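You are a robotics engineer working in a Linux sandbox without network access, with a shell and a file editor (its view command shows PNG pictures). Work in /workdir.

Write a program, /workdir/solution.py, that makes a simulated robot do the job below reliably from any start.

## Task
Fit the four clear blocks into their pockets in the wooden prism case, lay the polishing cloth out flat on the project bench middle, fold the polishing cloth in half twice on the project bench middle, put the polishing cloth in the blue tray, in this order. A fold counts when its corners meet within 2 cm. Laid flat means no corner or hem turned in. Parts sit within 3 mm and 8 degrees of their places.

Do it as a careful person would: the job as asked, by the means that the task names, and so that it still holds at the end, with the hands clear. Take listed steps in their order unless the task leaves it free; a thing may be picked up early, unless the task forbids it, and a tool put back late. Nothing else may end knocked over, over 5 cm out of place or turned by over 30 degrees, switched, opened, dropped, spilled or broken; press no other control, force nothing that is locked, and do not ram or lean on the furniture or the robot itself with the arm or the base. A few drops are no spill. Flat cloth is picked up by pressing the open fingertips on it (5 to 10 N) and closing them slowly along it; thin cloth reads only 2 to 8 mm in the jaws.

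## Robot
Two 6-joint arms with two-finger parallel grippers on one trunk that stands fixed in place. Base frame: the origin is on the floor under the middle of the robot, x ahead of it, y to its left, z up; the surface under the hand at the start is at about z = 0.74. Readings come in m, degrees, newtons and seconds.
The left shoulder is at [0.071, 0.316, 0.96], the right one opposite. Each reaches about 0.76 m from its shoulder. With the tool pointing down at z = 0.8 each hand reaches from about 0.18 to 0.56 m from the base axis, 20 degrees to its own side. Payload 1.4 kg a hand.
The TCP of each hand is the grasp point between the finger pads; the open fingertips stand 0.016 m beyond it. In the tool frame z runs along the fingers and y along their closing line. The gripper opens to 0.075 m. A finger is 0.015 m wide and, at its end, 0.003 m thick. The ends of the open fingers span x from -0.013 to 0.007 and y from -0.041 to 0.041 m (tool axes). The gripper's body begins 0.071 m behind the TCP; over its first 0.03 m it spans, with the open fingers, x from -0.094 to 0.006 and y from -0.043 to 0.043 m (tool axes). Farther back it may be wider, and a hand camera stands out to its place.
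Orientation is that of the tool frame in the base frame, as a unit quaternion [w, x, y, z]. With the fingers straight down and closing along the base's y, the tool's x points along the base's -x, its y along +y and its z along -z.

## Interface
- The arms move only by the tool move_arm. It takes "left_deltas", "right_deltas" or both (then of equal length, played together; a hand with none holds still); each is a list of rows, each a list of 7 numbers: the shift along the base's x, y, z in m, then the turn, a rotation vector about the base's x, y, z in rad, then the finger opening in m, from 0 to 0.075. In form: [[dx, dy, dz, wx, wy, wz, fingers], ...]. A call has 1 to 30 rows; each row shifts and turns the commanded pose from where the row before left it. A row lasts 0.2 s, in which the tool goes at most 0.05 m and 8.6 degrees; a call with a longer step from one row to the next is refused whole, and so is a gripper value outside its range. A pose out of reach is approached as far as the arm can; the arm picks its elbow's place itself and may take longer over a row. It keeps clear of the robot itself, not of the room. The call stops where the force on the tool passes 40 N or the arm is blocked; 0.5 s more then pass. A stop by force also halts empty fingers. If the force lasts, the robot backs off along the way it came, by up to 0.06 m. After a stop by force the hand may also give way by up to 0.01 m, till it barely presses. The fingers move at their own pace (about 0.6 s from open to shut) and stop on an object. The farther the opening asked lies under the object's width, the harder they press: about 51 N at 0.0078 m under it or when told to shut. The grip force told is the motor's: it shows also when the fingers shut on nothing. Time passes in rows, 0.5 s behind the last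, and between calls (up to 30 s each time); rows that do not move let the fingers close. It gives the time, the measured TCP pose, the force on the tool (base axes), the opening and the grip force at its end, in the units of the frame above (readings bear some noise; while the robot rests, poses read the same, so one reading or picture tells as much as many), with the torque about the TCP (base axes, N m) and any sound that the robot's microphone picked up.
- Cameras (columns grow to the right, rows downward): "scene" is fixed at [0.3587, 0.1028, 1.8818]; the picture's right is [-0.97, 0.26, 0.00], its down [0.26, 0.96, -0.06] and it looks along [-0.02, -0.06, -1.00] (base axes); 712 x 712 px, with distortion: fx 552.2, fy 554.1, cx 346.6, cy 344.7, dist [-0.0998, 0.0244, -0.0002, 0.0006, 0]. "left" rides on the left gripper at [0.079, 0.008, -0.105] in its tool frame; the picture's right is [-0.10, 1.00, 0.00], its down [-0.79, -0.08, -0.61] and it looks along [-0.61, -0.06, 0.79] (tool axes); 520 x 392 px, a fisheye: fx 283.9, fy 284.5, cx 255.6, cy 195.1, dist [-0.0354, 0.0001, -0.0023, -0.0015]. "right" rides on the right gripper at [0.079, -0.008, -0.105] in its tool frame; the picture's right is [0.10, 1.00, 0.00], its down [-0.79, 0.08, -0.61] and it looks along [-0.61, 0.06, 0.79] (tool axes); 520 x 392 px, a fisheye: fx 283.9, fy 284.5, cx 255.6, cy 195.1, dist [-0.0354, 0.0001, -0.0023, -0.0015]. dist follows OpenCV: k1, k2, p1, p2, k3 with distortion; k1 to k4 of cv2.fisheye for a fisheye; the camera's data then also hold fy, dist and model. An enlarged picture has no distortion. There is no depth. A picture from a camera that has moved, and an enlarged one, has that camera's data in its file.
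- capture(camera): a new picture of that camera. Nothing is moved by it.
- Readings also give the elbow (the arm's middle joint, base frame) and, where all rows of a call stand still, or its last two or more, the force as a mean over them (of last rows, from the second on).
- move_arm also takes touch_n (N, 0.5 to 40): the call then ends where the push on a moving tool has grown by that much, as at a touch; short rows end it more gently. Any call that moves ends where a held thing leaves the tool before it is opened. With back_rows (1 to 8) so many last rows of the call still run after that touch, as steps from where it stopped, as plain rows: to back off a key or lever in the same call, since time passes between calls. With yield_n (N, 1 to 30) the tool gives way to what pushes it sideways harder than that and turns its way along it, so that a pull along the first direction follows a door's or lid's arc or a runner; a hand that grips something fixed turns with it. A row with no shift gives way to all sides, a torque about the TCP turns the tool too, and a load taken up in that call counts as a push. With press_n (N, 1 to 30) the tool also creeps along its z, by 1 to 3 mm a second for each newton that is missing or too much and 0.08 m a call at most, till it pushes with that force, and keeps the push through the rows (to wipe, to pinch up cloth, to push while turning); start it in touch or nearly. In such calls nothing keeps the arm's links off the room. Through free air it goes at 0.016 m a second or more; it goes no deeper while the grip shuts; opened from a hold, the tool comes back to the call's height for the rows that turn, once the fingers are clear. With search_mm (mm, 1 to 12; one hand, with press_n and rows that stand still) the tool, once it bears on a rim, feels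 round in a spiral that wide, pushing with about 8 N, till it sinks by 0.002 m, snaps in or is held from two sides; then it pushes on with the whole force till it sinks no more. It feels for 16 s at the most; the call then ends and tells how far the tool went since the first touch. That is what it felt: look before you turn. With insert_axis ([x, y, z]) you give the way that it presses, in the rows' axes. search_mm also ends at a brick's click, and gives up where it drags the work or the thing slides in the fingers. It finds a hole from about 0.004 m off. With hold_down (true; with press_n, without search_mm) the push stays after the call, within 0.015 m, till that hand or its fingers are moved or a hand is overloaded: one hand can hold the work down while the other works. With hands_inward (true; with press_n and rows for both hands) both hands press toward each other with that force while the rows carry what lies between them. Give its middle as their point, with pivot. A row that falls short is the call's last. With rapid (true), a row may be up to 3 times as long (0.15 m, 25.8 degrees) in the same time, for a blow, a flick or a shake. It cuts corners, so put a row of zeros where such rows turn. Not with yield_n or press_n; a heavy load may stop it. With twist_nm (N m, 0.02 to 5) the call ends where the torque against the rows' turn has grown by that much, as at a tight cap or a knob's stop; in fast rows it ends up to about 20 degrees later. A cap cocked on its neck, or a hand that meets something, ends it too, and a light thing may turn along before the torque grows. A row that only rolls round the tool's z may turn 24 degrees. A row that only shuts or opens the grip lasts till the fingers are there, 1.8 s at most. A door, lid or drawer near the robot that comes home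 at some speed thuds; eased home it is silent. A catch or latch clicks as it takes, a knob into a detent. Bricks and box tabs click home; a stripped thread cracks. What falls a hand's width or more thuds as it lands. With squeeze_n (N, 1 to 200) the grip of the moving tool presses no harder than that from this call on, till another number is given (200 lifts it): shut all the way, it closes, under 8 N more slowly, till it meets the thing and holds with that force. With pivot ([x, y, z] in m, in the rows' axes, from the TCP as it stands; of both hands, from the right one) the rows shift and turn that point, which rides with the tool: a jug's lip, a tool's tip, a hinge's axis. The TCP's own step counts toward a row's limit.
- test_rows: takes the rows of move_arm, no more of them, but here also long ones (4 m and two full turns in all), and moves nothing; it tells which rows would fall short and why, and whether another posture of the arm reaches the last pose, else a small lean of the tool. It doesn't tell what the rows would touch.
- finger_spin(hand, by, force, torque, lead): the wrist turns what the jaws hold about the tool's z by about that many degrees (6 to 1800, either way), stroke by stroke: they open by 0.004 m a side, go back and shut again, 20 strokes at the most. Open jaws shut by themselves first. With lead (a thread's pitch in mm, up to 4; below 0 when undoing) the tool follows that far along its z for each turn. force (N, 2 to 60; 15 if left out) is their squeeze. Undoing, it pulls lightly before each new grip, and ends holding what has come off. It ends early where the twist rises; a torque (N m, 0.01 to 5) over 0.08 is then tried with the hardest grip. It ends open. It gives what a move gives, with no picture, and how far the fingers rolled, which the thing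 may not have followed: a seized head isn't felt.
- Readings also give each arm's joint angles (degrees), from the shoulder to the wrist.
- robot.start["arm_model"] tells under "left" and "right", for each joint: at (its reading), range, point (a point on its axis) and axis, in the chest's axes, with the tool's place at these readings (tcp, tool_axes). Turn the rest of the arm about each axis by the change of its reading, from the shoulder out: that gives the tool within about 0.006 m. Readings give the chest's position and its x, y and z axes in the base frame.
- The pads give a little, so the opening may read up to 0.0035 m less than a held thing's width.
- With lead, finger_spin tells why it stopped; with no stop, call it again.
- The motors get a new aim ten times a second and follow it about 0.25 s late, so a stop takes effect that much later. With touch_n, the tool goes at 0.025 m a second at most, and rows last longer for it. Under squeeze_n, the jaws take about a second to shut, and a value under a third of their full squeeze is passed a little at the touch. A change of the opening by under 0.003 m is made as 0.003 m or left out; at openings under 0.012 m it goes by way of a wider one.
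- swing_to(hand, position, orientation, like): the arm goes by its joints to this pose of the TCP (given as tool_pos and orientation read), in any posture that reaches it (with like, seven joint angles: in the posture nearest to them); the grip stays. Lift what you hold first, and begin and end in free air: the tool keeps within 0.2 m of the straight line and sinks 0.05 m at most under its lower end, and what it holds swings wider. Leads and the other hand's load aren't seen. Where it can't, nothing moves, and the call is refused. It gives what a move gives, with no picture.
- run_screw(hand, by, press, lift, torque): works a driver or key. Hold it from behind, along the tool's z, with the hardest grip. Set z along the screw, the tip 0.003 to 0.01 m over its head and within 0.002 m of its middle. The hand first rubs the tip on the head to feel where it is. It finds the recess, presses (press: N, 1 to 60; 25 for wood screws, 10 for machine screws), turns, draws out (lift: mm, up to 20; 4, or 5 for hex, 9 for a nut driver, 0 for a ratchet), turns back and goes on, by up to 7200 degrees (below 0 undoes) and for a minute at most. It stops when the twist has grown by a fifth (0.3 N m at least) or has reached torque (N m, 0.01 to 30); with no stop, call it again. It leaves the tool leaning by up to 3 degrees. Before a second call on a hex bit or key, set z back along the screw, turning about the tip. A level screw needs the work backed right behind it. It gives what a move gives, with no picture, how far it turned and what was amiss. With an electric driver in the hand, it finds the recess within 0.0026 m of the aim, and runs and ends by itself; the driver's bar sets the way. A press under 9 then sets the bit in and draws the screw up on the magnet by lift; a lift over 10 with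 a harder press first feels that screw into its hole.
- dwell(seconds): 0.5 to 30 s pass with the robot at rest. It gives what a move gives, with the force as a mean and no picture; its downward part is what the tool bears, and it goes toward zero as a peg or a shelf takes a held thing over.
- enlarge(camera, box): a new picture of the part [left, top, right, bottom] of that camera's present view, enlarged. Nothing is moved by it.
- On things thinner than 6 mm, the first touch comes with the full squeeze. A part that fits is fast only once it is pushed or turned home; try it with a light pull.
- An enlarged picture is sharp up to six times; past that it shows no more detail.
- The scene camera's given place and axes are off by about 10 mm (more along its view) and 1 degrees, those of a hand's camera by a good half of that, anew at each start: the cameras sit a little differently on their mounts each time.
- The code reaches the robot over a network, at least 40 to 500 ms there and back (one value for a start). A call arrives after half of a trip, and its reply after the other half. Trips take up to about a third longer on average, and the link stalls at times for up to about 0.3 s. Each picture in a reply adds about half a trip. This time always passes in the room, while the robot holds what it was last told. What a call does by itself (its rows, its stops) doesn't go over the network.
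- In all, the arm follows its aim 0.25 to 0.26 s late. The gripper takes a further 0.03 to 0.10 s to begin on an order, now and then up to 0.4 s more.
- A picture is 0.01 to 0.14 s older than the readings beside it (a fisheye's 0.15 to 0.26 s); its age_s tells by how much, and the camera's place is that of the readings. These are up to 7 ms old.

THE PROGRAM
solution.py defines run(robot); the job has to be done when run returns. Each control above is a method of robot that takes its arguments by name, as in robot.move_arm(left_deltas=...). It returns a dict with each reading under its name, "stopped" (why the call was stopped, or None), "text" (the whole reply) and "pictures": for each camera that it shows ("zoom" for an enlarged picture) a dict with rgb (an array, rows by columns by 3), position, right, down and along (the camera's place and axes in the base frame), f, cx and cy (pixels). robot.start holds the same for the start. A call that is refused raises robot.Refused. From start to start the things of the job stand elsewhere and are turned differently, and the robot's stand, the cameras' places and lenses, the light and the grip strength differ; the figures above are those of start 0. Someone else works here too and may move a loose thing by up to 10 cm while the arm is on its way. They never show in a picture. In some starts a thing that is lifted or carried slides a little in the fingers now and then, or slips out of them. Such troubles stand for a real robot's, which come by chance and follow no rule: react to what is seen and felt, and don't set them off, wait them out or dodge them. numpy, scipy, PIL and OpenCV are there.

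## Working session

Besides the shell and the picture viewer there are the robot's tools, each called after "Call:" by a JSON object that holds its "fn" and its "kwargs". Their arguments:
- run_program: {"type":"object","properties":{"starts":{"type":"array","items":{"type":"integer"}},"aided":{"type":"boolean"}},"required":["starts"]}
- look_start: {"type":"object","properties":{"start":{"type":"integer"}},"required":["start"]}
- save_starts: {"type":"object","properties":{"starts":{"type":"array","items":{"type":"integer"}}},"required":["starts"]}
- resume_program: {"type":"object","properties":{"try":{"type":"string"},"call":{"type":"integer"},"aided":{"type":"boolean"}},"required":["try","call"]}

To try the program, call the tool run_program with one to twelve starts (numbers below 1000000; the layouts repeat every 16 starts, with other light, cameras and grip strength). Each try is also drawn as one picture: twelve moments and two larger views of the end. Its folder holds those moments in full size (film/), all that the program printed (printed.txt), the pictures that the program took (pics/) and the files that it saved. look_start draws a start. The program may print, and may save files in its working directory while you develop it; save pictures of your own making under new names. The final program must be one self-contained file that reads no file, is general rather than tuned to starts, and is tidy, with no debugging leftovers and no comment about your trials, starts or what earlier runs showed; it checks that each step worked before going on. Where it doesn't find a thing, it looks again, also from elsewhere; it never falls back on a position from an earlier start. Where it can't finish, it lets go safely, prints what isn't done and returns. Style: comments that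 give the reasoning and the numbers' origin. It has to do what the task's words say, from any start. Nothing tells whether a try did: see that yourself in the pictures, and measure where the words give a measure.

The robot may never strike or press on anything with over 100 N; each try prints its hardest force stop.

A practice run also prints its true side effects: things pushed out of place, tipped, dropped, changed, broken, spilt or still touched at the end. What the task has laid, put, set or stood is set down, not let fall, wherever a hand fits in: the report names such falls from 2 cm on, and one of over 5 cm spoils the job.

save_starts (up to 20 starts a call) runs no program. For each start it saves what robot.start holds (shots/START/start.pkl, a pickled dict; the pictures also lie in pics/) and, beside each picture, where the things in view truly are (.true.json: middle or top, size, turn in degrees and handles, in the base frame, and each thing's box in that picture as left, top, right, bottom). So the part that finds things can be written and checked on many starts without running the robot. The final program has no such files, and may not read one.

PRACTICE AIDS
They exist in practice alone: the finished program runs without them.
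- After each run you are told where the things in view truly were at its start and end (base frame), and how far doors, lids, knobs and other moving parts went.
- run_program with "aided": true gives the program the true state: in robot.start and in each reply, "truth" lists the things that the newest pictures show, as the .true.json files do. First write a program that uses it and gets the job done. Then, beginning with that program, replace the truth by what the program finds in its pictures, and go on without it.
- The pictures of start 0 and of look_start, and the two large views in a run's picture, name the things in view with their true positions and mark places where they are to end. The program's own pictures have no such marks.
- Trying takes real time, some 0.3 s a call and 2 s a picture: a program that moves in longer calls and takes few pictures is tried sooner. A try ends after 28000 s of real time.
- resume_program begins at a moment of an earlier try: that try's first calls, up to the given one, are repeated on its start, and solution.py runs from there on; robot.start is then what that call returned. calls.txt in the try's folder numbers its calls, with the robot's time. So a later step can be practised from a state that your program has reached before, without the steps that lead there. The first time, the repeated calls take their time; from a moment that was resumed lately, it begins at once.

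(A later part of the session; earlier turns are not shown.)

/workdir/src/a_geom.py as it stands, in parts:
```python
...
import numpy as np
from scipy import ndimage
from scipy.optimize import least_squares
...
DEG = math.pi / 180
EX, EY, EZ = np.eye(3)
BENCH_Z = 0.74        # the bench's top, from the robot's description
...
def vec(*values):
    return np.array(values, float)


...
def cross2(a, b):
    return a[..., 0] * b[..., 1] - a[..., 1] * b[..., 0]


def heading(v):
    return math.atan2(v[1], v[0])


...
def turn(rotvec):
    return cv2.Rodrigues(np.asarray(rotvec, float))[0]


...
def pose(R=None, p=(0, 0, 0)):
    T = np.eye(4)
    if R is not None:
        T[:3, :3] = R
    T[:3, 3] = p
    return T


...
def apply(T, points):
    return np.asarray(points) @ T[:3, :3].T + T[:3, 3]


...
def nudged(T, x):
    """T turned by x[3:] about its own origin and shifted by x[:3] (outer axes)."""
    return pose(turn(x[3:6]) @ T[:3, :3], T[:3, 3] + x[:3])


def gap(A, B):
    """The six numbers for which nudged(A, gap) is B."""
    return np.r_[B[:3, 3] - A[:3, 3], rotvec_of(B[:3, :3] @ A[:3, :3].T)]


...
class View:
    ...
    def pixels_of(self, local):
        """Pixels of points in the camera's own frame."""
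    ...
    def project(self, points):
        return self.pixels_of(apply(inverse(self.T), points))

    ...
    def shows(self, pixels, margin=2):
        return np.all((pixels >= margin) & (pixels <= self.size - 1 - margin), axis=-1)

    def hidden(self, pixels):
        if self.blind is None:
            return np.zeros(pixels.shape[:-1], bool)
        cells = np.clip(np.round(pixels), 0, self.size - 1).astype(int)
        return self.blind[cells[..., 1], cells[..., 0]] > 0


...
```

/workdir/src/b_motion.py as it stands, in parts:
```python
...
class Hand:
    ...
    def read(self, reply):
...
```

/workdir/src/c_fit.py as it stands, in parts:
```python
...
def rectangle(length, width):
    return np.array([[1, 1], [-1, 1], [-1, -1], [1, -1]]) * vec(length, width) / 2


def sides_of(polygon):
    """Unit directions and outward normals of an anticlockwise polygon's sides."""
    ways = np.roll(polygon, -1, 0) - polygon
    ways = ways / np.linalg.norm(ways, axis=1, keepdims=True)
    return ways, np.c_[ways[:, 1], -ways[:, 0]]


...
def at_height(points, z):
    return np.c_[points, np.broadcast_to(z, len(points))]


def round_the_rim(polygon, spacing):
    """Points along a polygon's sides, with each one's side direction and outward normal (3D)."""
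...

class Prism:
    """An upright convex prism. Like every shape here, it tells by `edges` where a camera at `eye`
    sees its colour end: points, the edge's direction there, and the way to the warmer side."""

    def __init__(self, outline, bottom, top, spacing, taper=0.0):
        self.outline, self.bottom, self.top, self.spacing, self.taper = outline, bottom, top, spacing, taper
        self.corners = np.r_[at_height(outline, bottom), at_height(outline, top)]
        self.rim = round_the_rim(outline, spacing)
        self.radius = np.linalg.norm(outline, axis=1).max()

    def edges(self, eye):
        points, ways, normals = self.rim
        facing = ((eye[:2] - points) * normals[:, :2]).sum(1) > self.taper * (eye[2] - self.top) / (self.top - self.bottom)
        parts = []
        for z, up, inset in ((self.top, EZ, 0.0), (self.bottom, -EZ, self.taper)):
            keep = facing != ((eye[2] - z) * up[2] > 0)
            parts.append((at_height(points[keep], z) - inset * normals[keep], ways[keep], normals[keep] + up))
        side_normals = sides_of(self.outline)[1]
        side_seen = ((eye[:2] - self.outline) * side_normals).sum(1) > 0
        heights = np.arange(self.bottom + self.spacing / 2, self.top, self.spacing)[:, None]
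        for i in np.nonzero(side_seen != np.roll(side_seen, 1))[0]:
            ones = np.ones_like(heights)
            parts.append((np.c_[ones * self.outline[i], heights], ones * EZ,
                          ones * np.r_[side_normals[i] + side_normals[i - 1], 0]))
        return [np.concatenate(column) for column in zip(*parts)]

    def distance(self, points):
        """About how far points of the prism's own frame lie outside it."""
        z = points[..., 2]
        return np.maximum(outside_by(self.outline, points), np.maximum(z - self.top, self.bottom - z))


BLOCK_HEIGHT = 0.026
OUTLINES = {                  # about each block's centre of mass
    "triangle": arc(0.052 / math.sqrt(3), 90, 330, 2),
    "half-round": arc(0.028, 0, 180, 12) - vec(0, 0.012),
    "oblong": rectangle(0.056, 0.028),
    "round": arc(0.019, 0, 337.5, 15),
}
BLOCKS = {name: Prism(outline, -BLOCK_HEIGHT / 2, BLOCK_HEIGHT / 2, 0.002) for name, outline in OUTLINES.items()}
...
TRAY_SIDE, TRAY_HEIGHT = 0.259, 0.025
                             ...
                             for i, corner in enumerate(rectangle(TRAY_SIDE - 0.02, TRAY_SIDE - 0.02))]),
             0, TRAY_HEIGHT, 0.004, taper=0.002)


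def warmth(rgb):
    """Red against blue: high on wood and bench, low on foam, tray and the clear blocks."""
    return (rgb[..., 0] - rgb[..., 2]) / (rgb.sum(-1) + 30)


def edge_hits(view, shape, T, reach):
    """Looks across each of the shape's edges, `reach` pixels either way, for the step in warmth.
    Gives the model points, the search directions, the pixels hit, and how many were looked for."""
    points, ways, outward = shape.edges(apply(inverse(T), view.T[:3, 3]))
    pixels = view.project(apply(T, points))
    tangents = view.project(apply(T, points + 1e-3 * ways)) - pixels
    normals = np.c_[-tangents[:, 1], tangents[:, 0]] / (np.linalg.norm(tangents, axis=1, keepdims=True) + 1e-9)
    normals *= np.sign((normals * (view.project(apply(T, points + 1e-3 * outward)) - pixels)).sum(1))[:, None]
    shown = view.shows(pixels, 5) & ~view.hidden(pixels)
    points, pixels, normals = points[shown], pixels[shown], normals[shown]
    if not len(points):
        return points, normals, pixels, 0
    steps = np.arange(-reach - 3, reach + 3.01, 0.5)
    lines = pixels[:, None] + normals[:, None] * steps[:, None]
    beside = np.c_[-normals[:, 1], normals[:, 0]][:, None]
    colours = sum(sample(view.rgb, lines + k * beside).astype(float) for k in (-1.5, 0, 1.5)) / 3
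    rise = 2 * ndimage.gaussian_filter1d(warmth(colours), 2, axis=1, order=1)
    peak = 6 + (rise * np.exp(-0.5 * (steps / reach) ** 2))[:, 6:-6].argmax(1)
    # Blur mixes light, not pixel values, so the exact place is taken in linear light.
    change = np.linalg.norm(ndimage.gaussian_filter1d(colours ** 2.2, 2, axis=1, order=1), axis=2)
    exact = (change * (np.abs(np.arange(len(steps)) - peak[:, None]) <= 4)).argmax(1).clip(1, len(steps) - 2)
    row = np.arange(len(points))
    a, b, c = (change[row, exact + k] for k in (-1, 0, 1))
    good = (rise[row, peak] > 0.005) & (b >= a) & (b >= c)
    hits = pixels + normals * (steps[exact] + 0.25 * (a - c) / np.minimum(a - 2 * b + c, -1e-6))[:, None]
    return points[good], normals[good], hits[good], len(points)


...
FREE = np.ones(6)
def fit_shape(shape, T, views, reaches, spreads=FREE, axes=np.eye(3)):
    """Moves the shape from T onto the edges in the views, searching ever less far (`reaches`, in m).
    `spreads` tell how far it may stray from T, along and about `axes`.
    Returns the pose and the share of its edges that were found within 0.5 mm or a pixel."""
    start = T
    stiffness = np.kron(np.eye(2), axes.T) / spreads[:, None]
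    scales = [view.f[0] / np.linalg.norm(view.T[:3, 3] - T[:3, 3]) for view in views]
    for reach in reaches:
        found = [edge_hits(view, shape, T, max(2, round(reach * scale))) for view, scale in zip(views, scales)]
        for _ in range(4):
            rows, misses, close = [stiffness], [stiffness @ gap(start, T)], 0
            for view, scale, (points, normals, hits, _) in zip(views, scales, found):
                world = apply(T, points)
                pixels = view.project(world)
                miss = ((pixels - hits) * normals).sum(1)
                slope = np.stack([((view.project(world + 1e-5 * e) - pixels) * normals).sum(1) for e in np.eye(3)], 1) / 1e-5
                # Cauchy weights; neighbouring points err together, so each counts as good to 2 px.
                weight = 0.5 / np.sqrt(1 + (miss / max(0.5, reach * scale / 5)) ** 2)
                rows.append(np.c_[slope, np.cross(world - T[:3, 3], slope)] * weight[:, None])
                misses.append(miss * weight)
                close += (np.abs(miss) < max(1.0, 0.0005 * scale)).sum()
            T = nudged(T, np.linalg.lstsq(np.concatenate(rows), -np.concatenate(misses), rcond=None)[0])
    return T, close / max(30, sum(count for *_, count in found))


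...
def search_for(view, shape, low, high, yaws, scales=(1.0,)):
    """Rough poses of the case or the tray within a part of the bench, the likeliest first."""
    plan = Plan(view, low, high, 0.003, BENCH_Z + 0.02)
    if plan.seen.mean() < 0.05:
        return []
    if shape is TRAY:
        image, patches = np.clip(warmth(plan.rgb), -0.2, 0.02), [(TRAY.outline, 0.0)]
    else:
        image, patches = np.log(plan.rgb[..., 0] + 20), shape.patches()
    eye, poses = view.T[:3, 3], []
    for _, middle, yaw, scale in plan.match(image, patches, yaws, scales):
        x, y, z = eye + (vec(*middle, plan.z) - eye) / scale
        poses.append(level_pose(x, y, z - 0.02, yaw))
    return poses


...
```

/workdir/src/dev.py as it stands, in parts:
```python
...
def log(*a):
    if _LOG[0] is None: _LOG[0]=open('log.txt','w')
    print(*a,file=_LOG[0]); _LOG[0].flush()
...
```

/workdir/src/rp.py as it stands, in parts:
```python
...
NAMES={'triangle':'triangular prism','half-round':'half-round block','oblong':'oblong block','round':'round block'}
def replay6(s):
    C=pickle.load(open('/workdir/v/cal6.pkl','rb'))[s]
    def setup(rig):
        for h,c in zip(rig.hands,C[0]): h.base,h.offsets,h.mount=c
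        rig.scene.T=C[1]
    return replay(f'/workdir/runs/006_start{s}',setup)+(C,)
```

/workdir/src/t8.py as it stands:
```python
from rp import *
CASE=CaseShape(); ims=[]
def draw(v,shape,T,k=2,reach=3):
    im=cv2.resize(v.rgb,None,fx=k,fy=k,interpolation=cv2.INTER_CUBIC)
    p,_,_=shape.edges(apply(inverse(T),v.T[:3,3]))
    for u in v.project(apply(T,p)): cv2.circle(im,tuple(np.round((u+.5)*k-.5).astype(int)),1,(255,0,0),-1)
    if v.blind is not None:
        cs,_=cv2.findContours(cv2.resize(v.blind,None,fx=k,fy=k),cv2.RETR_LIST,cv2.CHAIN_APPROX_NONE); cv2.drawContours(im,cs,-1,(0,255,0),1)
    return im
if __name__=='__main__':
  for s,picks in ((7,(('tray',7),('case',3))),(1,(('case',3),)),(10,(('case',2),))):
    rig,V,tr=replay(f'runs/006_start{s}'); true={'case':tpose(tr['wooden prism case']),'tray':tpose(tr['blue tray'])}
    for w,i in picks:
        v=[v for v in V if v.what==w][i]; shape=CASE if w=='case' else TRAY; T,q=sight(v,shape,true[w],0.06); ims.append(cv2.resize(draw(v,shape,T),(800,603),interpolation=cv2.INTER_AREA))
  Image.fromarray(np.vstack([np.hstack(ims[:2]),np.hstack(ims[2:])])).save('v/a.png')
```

View /workdir/v/a.png

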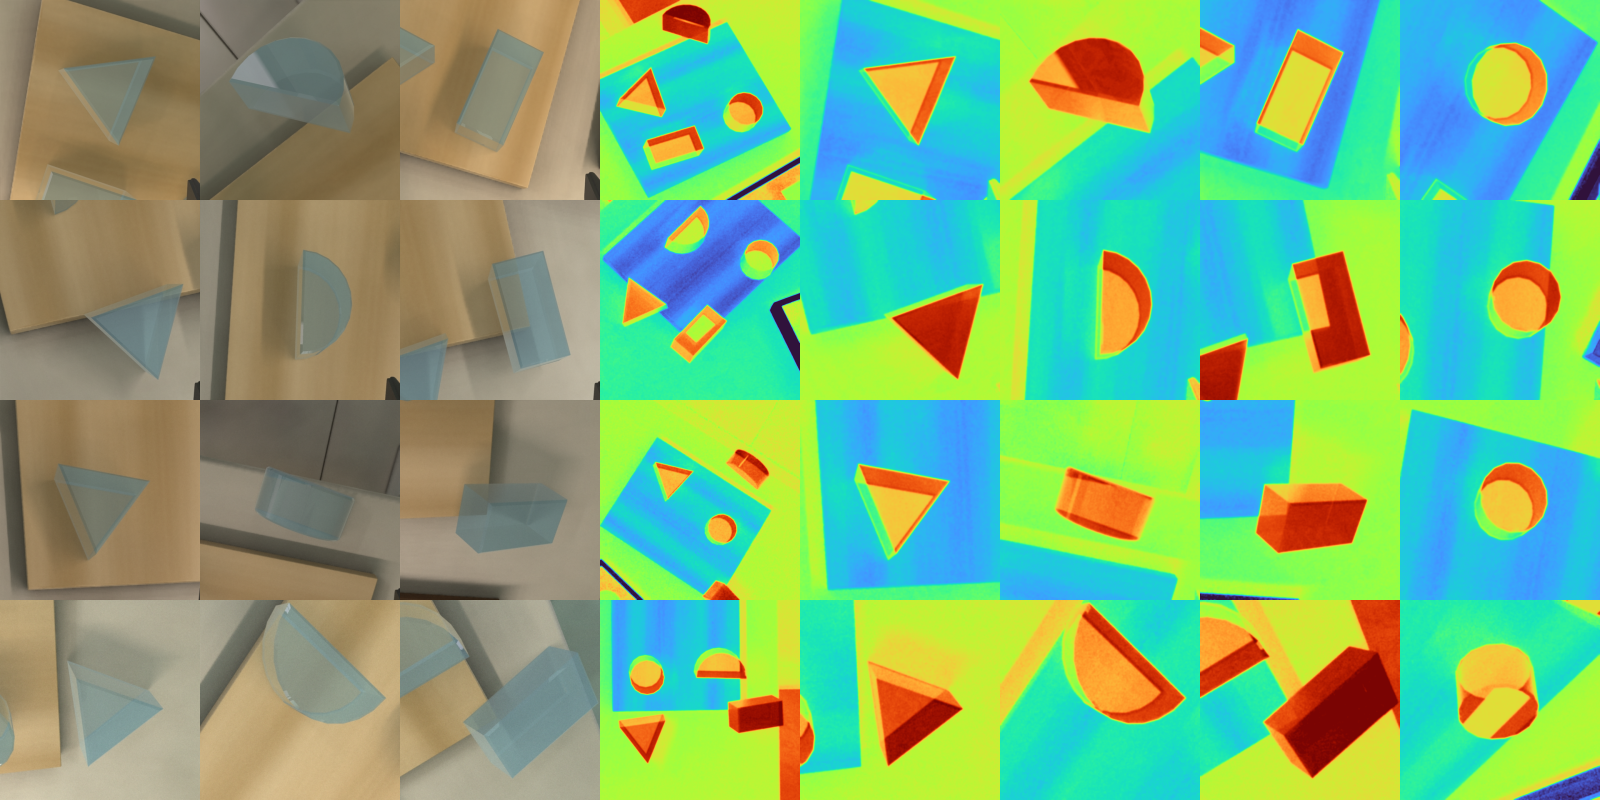

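```bash
cd /workdir; python3 - <<'EOF'
c=open('src/c_fit.py').read()
old=c[c.index('class Prism:'):c.index('    def distance(self')]
new='''class Prism:
    """An upright convex prism. Like every shape here, it tells by `edges` where a camera at `eye`
    sees its colour end: points, the edge's direction there, and the way to the warmer side."""

    def __init__(self, outline, bottom, top, spacing=0.01, taper=0.0):
        self.outline, self.bottom, self.top, self.spacing = outline, bottom, top, spacing
        self.corners = np.r_[at_height(outline, bottom), at_height(outline, top)]
        self.radius = np.linalg.norm(outline, axis=1).max()
        # The wire frame: points on all edges, the edge's direction, and the normals of its two faces.
        points, ways, normals = round_the_rim(outline, spacing)
        walls, up = normals - EZ * taper / (top - bottom), np.tile(EZ, (len(points), 1))
        parts = [(at_height(points, top), ways, walls, up),
                 (at_height(points, bottom) - taper * normals, ways, walls, -up)]
        sides = at_height(sides_of(outline)[1], 0)
        for z in np.arange(bottom + spacing / 2, top, spacing):
            parts.append((at_height(outline, z), np.tile(EZ, (len(outline), 1)), sides, np.roll(sides, 1, 0)))
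        self.wire = [np.concatenate(column) for column in zip(*parts)]

    def edges(self, eye):
        points, ways, first, second = self.wire
        on_outline = ((eye - points) * first).sum(1) * ((eye - points) * second).sum(1) < 0
        return points[on_outline], ways[on_outline], (first + second)[on_outline]

'''
c=c.replace(old,new)
open('src/c_fit.py','w').write(c)
EOF
cat > src/f_blocks.py <<'EOF'


# ---------------------------------------------------------------------------
# Finding the clear blocks. They tint what lies behind them blue, so their outline is a step in
# warmth; the pose is the one whose outline has that step all round, in all views.
# ---------------------------------------------------------------------------

COARSE_BLOCKS = {name: Prism(outline, -BLOCK_HEIGHT / 2, BLOCK_HEIGHT / 2, 0.0065) for name, outline in OUTLINES.items()}


def warmth_steps(view, blur):
    """The slope of warmth, scaled so that a clean step reads as its height. `blur` is in pixels."""
    image = cv2.GaussianBlur(warmth(view.rgb.astype(np.float32)), (0, 0), blur)
    steps = np.dstack(np.gradient(image)[::-1]) * blur * math.sqrt(2 * math.pi)
    known = np.ones(image.shape, np.float32) if view.blind is None else (view.blind == 0).astype(np.float32)
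    known[[0, -1]] = known[:, [0, -1]] = 0
    return np.dstack([steps, known]).astype(np.float32)


def outline_scores(prism, R, p, views, steps):
    """For many poses (R, p) at once: the share of the outline that lies on a step, from -1 to 1."""
    points, ways, first, second = prism.wire
    found, length = np.zeros(len(p)), np.full(len(p), 2.0)
    for view, image in zip(views, steps):
        eye = np.einsum("nji,nj->ni", R, view.T[:3, 3] - p)
        pose_of, k = np.nonzero((eye @ first.T - (points * first).sum(1)) * (eye @ second.T - (points * second).sum(1)) < 0)
        rays = points[k] - eye[pose_of]
        across = np.cross(ways[k], rays) / np.linalg.norm(rays, axis=1, keepdims=True)
        across *= np.sign((across * (first + second)[k]).sum(1))[:, None]
        to_camera = (view.T[:3, :3].T @ R)[pose_of]
        cells = np.clip(np.round(view.pixels_of(np.einsum("nij,nj->ni", to_camera, rays))), 0, view.size - 1).astype(int)
        normals = np.einsum("nij,nj->ni", to_camera[:, :2], across)
        values = image[cells[:, 1], cells[:, 0]]
        size = np.linalg.norm(normals, axis=1) + 1e-9
        step, aslant = (values[:, :2] * normals).sum(1) / size, cross2(values[:, :2], normals) / size
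        # The faintest true edge, a block's near foot on the wood, is a step of about 0.04.
        found += np.bincount(pose_of, np.tanh((step - 0.7 * np.abs(aslant)) / 0.05) * size * values[:, 2], len(p))
        length += np.bincount(pose_of, size * (0.3 + 0.7 * values[:, 2]), len(p))
    return found / length


def resting_guesses(name, spot, count, random):
    """Poses in which a block may lie about a spot: on its base or a side, some propped on an edge."""
    sides = heading(sides_of(OUTLINES[name])[1].T)[random.integers(len(OUTLINES[name]), size=count)]
    if name == "half-round":
        sides[::2] = -math.pi / 2       # its one flat side is likelier than its many facets
    on_side = random.random(count) < 0.3
    props = random.uniform(-1, 1, (count, 3)) * vec(0.45, 0.45, 0) * (random.random((count, 1)) < 0.5)
    R = (Rotation.from_rotvec(props) * Rotation.from_euler(
        "zyz", np.c_[-sides, on_side * math.pi / 2, random.uniform(0, 2 * math.pi, count)])).as_matrix()
    heights = BENCH_Z + BOARD_HEIGHT * (random.random(count) < 0.5) - (R[:, 2] @ BLOCKS[name].corners.T).min(1)
    return R, at_height(spot[:2] + random.normal(0, 0.007, (count, 2)), heights)


def best_pose(name, R, p, views, stages, random, spreads=FREE, axes=np.eye(3)):
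    """Breeds the guesses (R, p) toward the best outline score. `stages` lists (blur in m, the
    views' steps at that blur). Gives the pose and its score."""
    for blur, steps in stages:
        for _ in range(3):
            scores = outline_scores(COARSE_BLOCKS[name], R, p, views, steps)
            best = np.argsort(-scores)[:40]
            parents = best[(random.random(400) ** 2 * len(best)).astype(int)]
            change = random.normal(0, 1, (400, 6)) * spreads * blur * random.uniform(0.2, 1.2, (400, 1))
            R = np.r_[R[best], Rotation.from_rotvec(change[:, 3:] @ axes.T / 0.02).as_matrix() @ R[parents]]
            p = np.r_[p[best], p[parents] + change[:, :3] @ axes.T]
    return pose(R[0], p[0]), scores.max()


def stages_for(views, spot, blurs=(0.003, 0.0015, 0.0008)):
    scales = [view.f[0] / np.linalg.norm(view.T[:3, 3] - spot) for view in views]
    return [(blur, [warmth_steps(view, max(1.2, blur * scale)) for view, scale in zip(views, scales)]) for blur in blurs]


def identify(names, spot, views, random):
    """Each named block's best pose about a spot, as (score, name, pose), the best first."""
    stages, results = stages_for(views, spot), []
    for name in names:
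        T, score = best_pose(name, *resting_guesses(name, spot, 5000, random), views, stages, random)
        results.append((score, name, fit_shape(BLOCKS[name], T, views, (0.0012, 0.0008))[0]))
    return sorted(results, key=lambda result: -result[0])
EOF
sed -i 's/^def heading(v):/def heading(v):/; s/    return math.atan2(v\[1\], v\[0\])/    return np.arctan2(v[1], v[0])/' src/a_geom.py
sed -i 's/^BLOCK_HEIGHT = 0.026/BLOCK_HEIGHT, BOARD_HEIGHT = 0.026, 0.012/' src/c_fit.py
cat > src/t15.py <<'EOF'
from rp import *
exec(open('src/t8.py').read().split("if __name__")[0])
rng=np.random.default_rng(0); OUT={}; rows=[]
for s in map(int,sys.argv[1:]):
    rig,V,tr,C=replay6(s); ims=[]
    for name,full in NAMES.items():
        t=tr[full]; views=[V[3]]+[v for v in V if v.what==full]; c=vec(*t['centre'])+np.r_[C[4],0]
        t0=time.time(); res=identify(list(NAMES),c+np.r_[rng.normal(0,0.004,2),0],views,rng); sc,n,T=res[0]
        mid=apply(T,(BLOCKS[n].corners.max(0)+BLOCKS[n].corners.min(0))/2); cs=apply(T,BLOCKS[n].corners)[:,2]
        print(s,name,n==name,[round(float(r[0]),2) for r in res],'pos',((mid-c)*1e3).round(1),'tilt',round(math.acos(abs(T[2,2]))/DEG,1),t['tilt'],'z',((vec(cs.min(),cs.max())-t['foot_top_z'])*1e3).round(1),round(time.time()-t0,1))
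        OUT[s,name]=T; ims+=[cv2.resize(draw(v,BLOCKS[n],T,1),(200,200),interpolation=cv2.INTER_AREA) for v in views[1:]]
    rows.append(np.hstack(ims))
pickle.dump(OUT,open('v/blocks.pkl','wb')); Image.fromarray(np.vstack(rows)).save('v/a.png')
EOF
python3 src/t15.py 1 3 5 7 10 12
```

```text
1 triangle True [0.9, 0.4, 0.3, 0.3] pos [-14.3   4.   -1.8] tilt 3.3 0 z [-3.8 -1. ] 3.3
1 half-round True [0.81, 0.56, 0.41, 0.41] pos [-1.2 -0.2 -0.4] tilt 18.9 23 z [ 4.3 -2.9] 2.8
1 oblong True [0.86, 0.68, 0.66, 0.56] pos [-1.3 -0.5  1.2] tilt 3.4 0 z [0.2 2.2] 3.0
1 round True [0.89, 0.49, 0.41, 0.32] pos [-1.   0.6 -0.8] tilt 0.9 0 z [-1.1 -0.5] 2.8
3 triangle True [0.89, 0.39, 0.26, 0.23] pos [-10.7  -7.6  -2.4] tilt 1.3 0 z [-2.9 -1.8] 2.7
3 half-round True [0.84, 0.48, 0.46, 0.34] pos [-0.9  0.  -1.5] tilt 1.7 0 z [-1.9 -1. ] 2.7
3 oblong True [0.7, 0.6, 0.4, 0.4] pos [-0.8  0.5 -2.1] tilt 88.6 90 z [-2.9 -1.3] 2.8
3 round True [0.81, 0.46, 0.41, 0.27] pos [-0.8  0.3  0.8] tilt 0.5 0 z [0.6 1. ] 2.8
5 triangle True [0.89, 0.42, 0.26, 0.26] pos [-0.6 -0.4 -1.7] tilt 1.2 0 z [-2.3 -1.4] 2.8
5 half-round True [0.74, 0.44, 0.36, 0.31] pos [-1.6 -1.   1.1] tilt 20.0 23 z [ 3.4 -0.3] 2.8
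5 oblong True [0.73, 0.68, 0.53, 0.46] pos [-0.1 -0.5 -0.3] tilt 0.7 0 z [-0.6  0. ] 3.2
5 round True [0.84, 0.42, 0.42, 0.33] pos [-0.7  0.4 -0.9] tilt 0.7 0 z [-1.1 -0.6] 3.5
7 triangle True [0.75, 0.35, 0.31, 0.28] pos [-0.  -2.6 -0.2] tilt 21.9 18 z [-0.9 -3.1] 3.5
7 half-round True [0.81, 0.42, 0.38, 0.33] pos [-0.  -1.7  0.9] tilt 5.1 0 z [-1.6  2.3] 3.8
7 oblong True [0.74, 0.46, 0.46, 0.42] pos [ 0.7 -2.  -1.3] tilt 5.7 0 z [-4.3  1.8] 3.7
7 round True [0.79, 0.42, 0.41, 0.27] pos [-0.  -1.1 -0.4] tilt 3.6 0 z [-1.5  0.8] 3.0
10 triangle True [0.79, 0.34, 0.29, 0.25] pos [-0.8  0.  -1.6] tilt 1.4 0 z [-2.2 -1. ] 3.0
10 half-round True [0.6, 0.47, 0.42, 0.38] pos [-1.1  0.5 -2. ] tilt 88.1 90 z [-4.9 -1.6] 3.2
10 oblong True [0.74, 0.57, 0.56, 0.49] pos [-1.8 -0.3  1.8] tilt 25.6 21 z [-0.6  4.2] 3.0
10 round True [0.83, 0.47, 0.42, 0.34] pos [-0.3 -0.7 -1.7] tilt 0.6 0 z [-1.9 -1.5] 2.8
12 triangle True [0.7, 0.45, 0.3, 0.28] pos [1.  1.7 1.1] tilt 2.1 0 z [-0.1  1.5] 3.0
12 half-round True [0.72, 0.44, 0.41, 0.41] pos [-0.7  2.4 -1.4] tilt 0.7 0 z [-1.6 -1. ] 3.1
12 oblong True [0.59, 0.43, 0.34, 0.3] pos [-0.4  2.4 -2.6] tilt 19.9 18 z [-3.7 -1.5] 3.2
12 round True [0.85, 0.41, 0.38, 0.28] pos [0.6 0.2 1.1] tilt 1.3 0 z [0.7 1.5] 3.0
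```

```bash
cd /workdir; python3 - <<'EOF'
def rep(s,old,new):
    assert old in s,old
    return s.replace(old,new)
c=open('src/c_fit.py').read()
c=rep(c,'spacing=0.01, taper=0.0):\n        self.outline, self.bottom, self.top, self.spacing = outline, bottom, top, spacing','spacing=0.01, taper=0.0, warm=False):\n        self.outline, self.bottom, self.top, self.warm = outline, bottom, top, warm')
c=rep(c,'(first + second)[on_outline]\n','(first + second)[on_outline] * (-1 if self.warm else 1)\n')
c=rep(c,'''             0, TRAY_HEIGHT, 0.004, taper=0.002)
''','''             0, TRAY_HEIGHT, 0.004, taper=0.002)
BOARD = Prism(rectangle(0.18, 0.145), 0, BOARD_HEIGHT, 0.004, warm=True)
''')
c=rep(c,'''    else:
        image, patches = np.log(plan.rgb[..., 0] + 20)''','''    elif shape is BOARD:    # warmer than the bench, but not as warm as the cloth
        image, patches = np.clip(np.abs(warmth(plan.rgb) - 0.21), 0.03, 0.12), [(BOARD.outline, 0.0)]
    else:
        image, patches = np.log(plan.rgb[..., 0] + 20)''')
old=c[c.index('    start = T\n    stiffness'):c.index('    return T, close /')]
new='''    start, count = T, len(views)
    scales = [view.f[0] / np.linalg.norm(view.T[:3, 3] - T[:3, 3]) for view in views]
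    # Calibration leaves the views about 0.7 mm at odds, so each of several may shift by that much.
    slack = np.repeat(scales, 2) * (0.0007 if count > 1 else 1e-7)
    stiffness = linalg.block_diag(np.kron(np.eye(2), axes.T) / spreads[:, None], np.diag(1 / slack))
    shifts = np.zeros((count, 2))
    for reach in reaches:
        found = [edge_hits(view, shape, T, max(2, round(reach * scale)), shift)
                 for view, scale, shift in zip(views, scales, shifts)]
        for _ in range(4):
            rows, misses, close = [stiffness], [stiffness @ np.r_[gap(start, T), shifts.ravel()]], 0
            for i, (view, scale, (points, normals, hits, _)) in enumerate(zip(views, scales, found)):
                world = apply(T, points)
                pixels = view.project(world)
                miss = ((pixels + shifts[i] - hits) * normals).sum(1)
                slope = np.stack([((view.project(world + 1e-5 * e) - pixels) * normals).sum(1) for e in np.eye(3)], 1) / 1e-5
                # Cauchy weights; neighbouring points err together, so each counts as good to 2 px.
                weight = 0.5 / np.sqrt(1 + (miss / max(0.5, reach * scale / 5)) ** 2)
                rows.append(np.c_[slope, np.cross(world - T[:3, 3], slope), np.kron(np.eye(count)[i], normals)] * weight[:, None])
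                misses.append(miss * weight)
                close += (np.abs(miss) < max(1.0, 0.0004 * scale)).sum()
            step = np.linalg.lstsq(np.concatenate(rows), -np.concatenate(misses), rcond=None)[0]
            T, shifts = nudged(T, step), shifts + step[6:].reshape(-1, 2)
'''
c=rep(c,old,new)
c=rep(c,'sum(count for *_, count in found)','sum(sought for *_, sought in found)')
c=rep(c,'found within 0.5 mm or','found within 0.4 mm or')
c=rep(c,'def edge_hits(view, shape, T, reach):','def edge_hits(view, shape, T, reach, shift):')
c=rep(c,'''    shown = view.shows(pixels, 5) & ~view.hidden(pixels)
''','''    pixels = pixels + shift
    shown = view.shows(pixels, 5) & ~view.hidden(pixels)
''')
open('src/c_fit.py','w').write(c)
a=open('src/a_geom.py').read(); a=rep(a,'from scipy import ndimage','from scipy import linalg, ndimage'); open('src/a_geom.py','w').write(a)
f=open('src/f_blocks.py').read()
f=f[:f.index('def identify')]+'''def upright(T):
    """The same block with its own z upward: each outline is its own mirror image in x."""
    return T if T[2, 2] >= 0 else T @ pose(turn(EY * math.pi))


def identify(names, spot, views, random):
    """Each named block's best pose about a spot, as {name: (share of its edges found, pose)}."""
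    stages, results = stages_for(views, spot), {}
    for name in names:
        starts = [best_pose(name, *resting_guesses(name, spot, 5000, random), views, stages, random)[0]]
        if name == "oblong":        # on its side it is only 2 mm narrower and higher: try both
            starts.append(starts[0] @ pose(turn(EX * math.pi / 2)))
        T, share = max((fit_shape(BLOCKS[name], T, views, (0.002, 0.0012, 0.0008, 0.0006)) for T in starts), key=lambda fit: fit[1])
        results[name] = share, upright(T)
    return results
'''
open('src/f_blocks.py','w').write(f)
t=open('src/t15.py').read()
t=t.replace("views,rng); sc,n,T=res[0]","views,rng); res=sorted([(q,n,T) for n,(q,T) in res.items()],key=lambda r:-r[0]); sc,n,T=res[0]")
open('src/t15.py','w').write(t)
EOF
python3 src/t15.py 1 3 5 7 10 12 | cut -c1-110
```

```text
1 triangle True [0.88, 0.31, 0.28, 0.21] pos [-14.2   3.1  -0.4] tilt 0.8 0 z [-0.8 -0.1] 3.1
1 half-round True [0.63, 0.41, 0.33, 0.33] pos [-1.6  0.5 -1.7] tilt 18.7 23 z [ 3.2 -4.4] 3.2
1 oblong True [0.89, 0.59, 0.42, 0.4] pos [-0.9  0.3 -1.5] tilt 1.0 0 z [-2. -1.] 3.1
1 round True [0.86, 0.37, 0.25, 0.19] pos [-0.9  0.9 -1.7] tilt 0.5 0 z [-1.8 -1.5] 2.4
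3 triangle True [0.91, 0.4, 0.24, 0.21] pos [-10.1  -8.3  -0.7] tilt 1.0 0 z [-0.9 -0.1] 2.8
3 half-round True [0.91, 0.4, 0.39, 0.19] pos [-0.7  0.2 -1.6] tilt 0.5 0 z [-1.7 -1.4] 2.9
3 oblong True [0.75, 0.65, 0.39, 0.37] pos [-0.6  0.3 -0.8] tilt 87.9 90 z [-2.1  0.5] 3.1
3 round True [0.8, 0.34, 0.29, 0.12] pos [-0.4  0.5 -1.6] tilt 0.6 0 z [-1.8 -1.3] 3.1
5 triangle True [0.94, 0.33, 0.2, 0.18] pos [-0.2 -0.2 -1.9] tilt 1.5 0 z [-2.8 -1.5] 2.6
5 half-round True [0.62, 0.39, 0.27, 0.23] pos [-1.4 -1.  -0.1] tilt 22.5 23 z [ 1.4 -0.4] 3.0
5 oblong True [0.85, 0.67, 0.43, 0.4] pos [ 0.1 -0.4 -2.7] tilt 0.4 0 z [-2.9 -2.4] 2.5
5 round True [0.72, 0.34, 0.27, 0.15] pos [-0.6  0.4 -2. ] tilt 0.2 0 z [-2.1 -2. ] 2.5
7 triangle True [0.8, 0.35, 0.24, 0.24] pos [ 0.3 -2.4 -2.1] tilt 18.5 18 z [-1.1 -5.5] 2.7
7 half-round True [0.82, 0.37, 0.28, 0.22] pos [ 0.2 -1.6  0.6] tilt 0.7 0 z [0.3 0.8] 3.5
7 oblong True [0.86, 0.6, 0.45, 0.41] pos [ 0.7 -1.9 -1.7] tilt 1.4 0 z [-2.4 -0.9] 3.5
7 round True [0.88, 0.36, 0.26, 0.14] pos [-0.  -0.7 -1.4] tilt 1.3 0 z [-1.8 -0.9] 3.4
10 triangle True [0.84, 0.23, 0.23, 0.19] pos [ 0.3  0.2 -1.7] tilt 0.3 0 z [-1.8 -1.5] 2.6
10 half-round True [0.78, 0.43, 0.4, 0.39] pos [-0.5  0.3 -2.3] tilt 89.3 90 z [-3.3 -2.1] 2.4
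10 oblong True [0.73, 0.51, 0.47, 0.46] pos [-0.8  0.2 -1.6] tilt 24.0 21 z [-3.  -0.2] 2.6
10 round True [0.84, 0.3, 0.22, 0.2] pos [-0.1 -0.6 -1.2] tilt 0.9 0 z [-1.5 -0.9] 2.6
12 triangle True [0.81, 0.41, 0.29, 0.27] pos [ 1.3  2.1 -0.1] tilt 1.4 0 z [-0.8  0.5] 2.6
12 half-round True [0.82, 0.35, 0.32, 0.28] pos [-0.4  3.1 -2.5] tilt 1.1 0 z [-2.8 -2.2] 2.9
12 oblong True [0.65, 0.57, 0.34, 0.26] pos [-0.5  3.8 -3.6] tilt 18.8 18 z [-4.4 -2.8] 2.5
12 round True [0.73, 0.29, 0.28, 0.19] pos [0.9 0.4 0.4] tilt 0.6 0 z [0.3 0.6] 2.4
```

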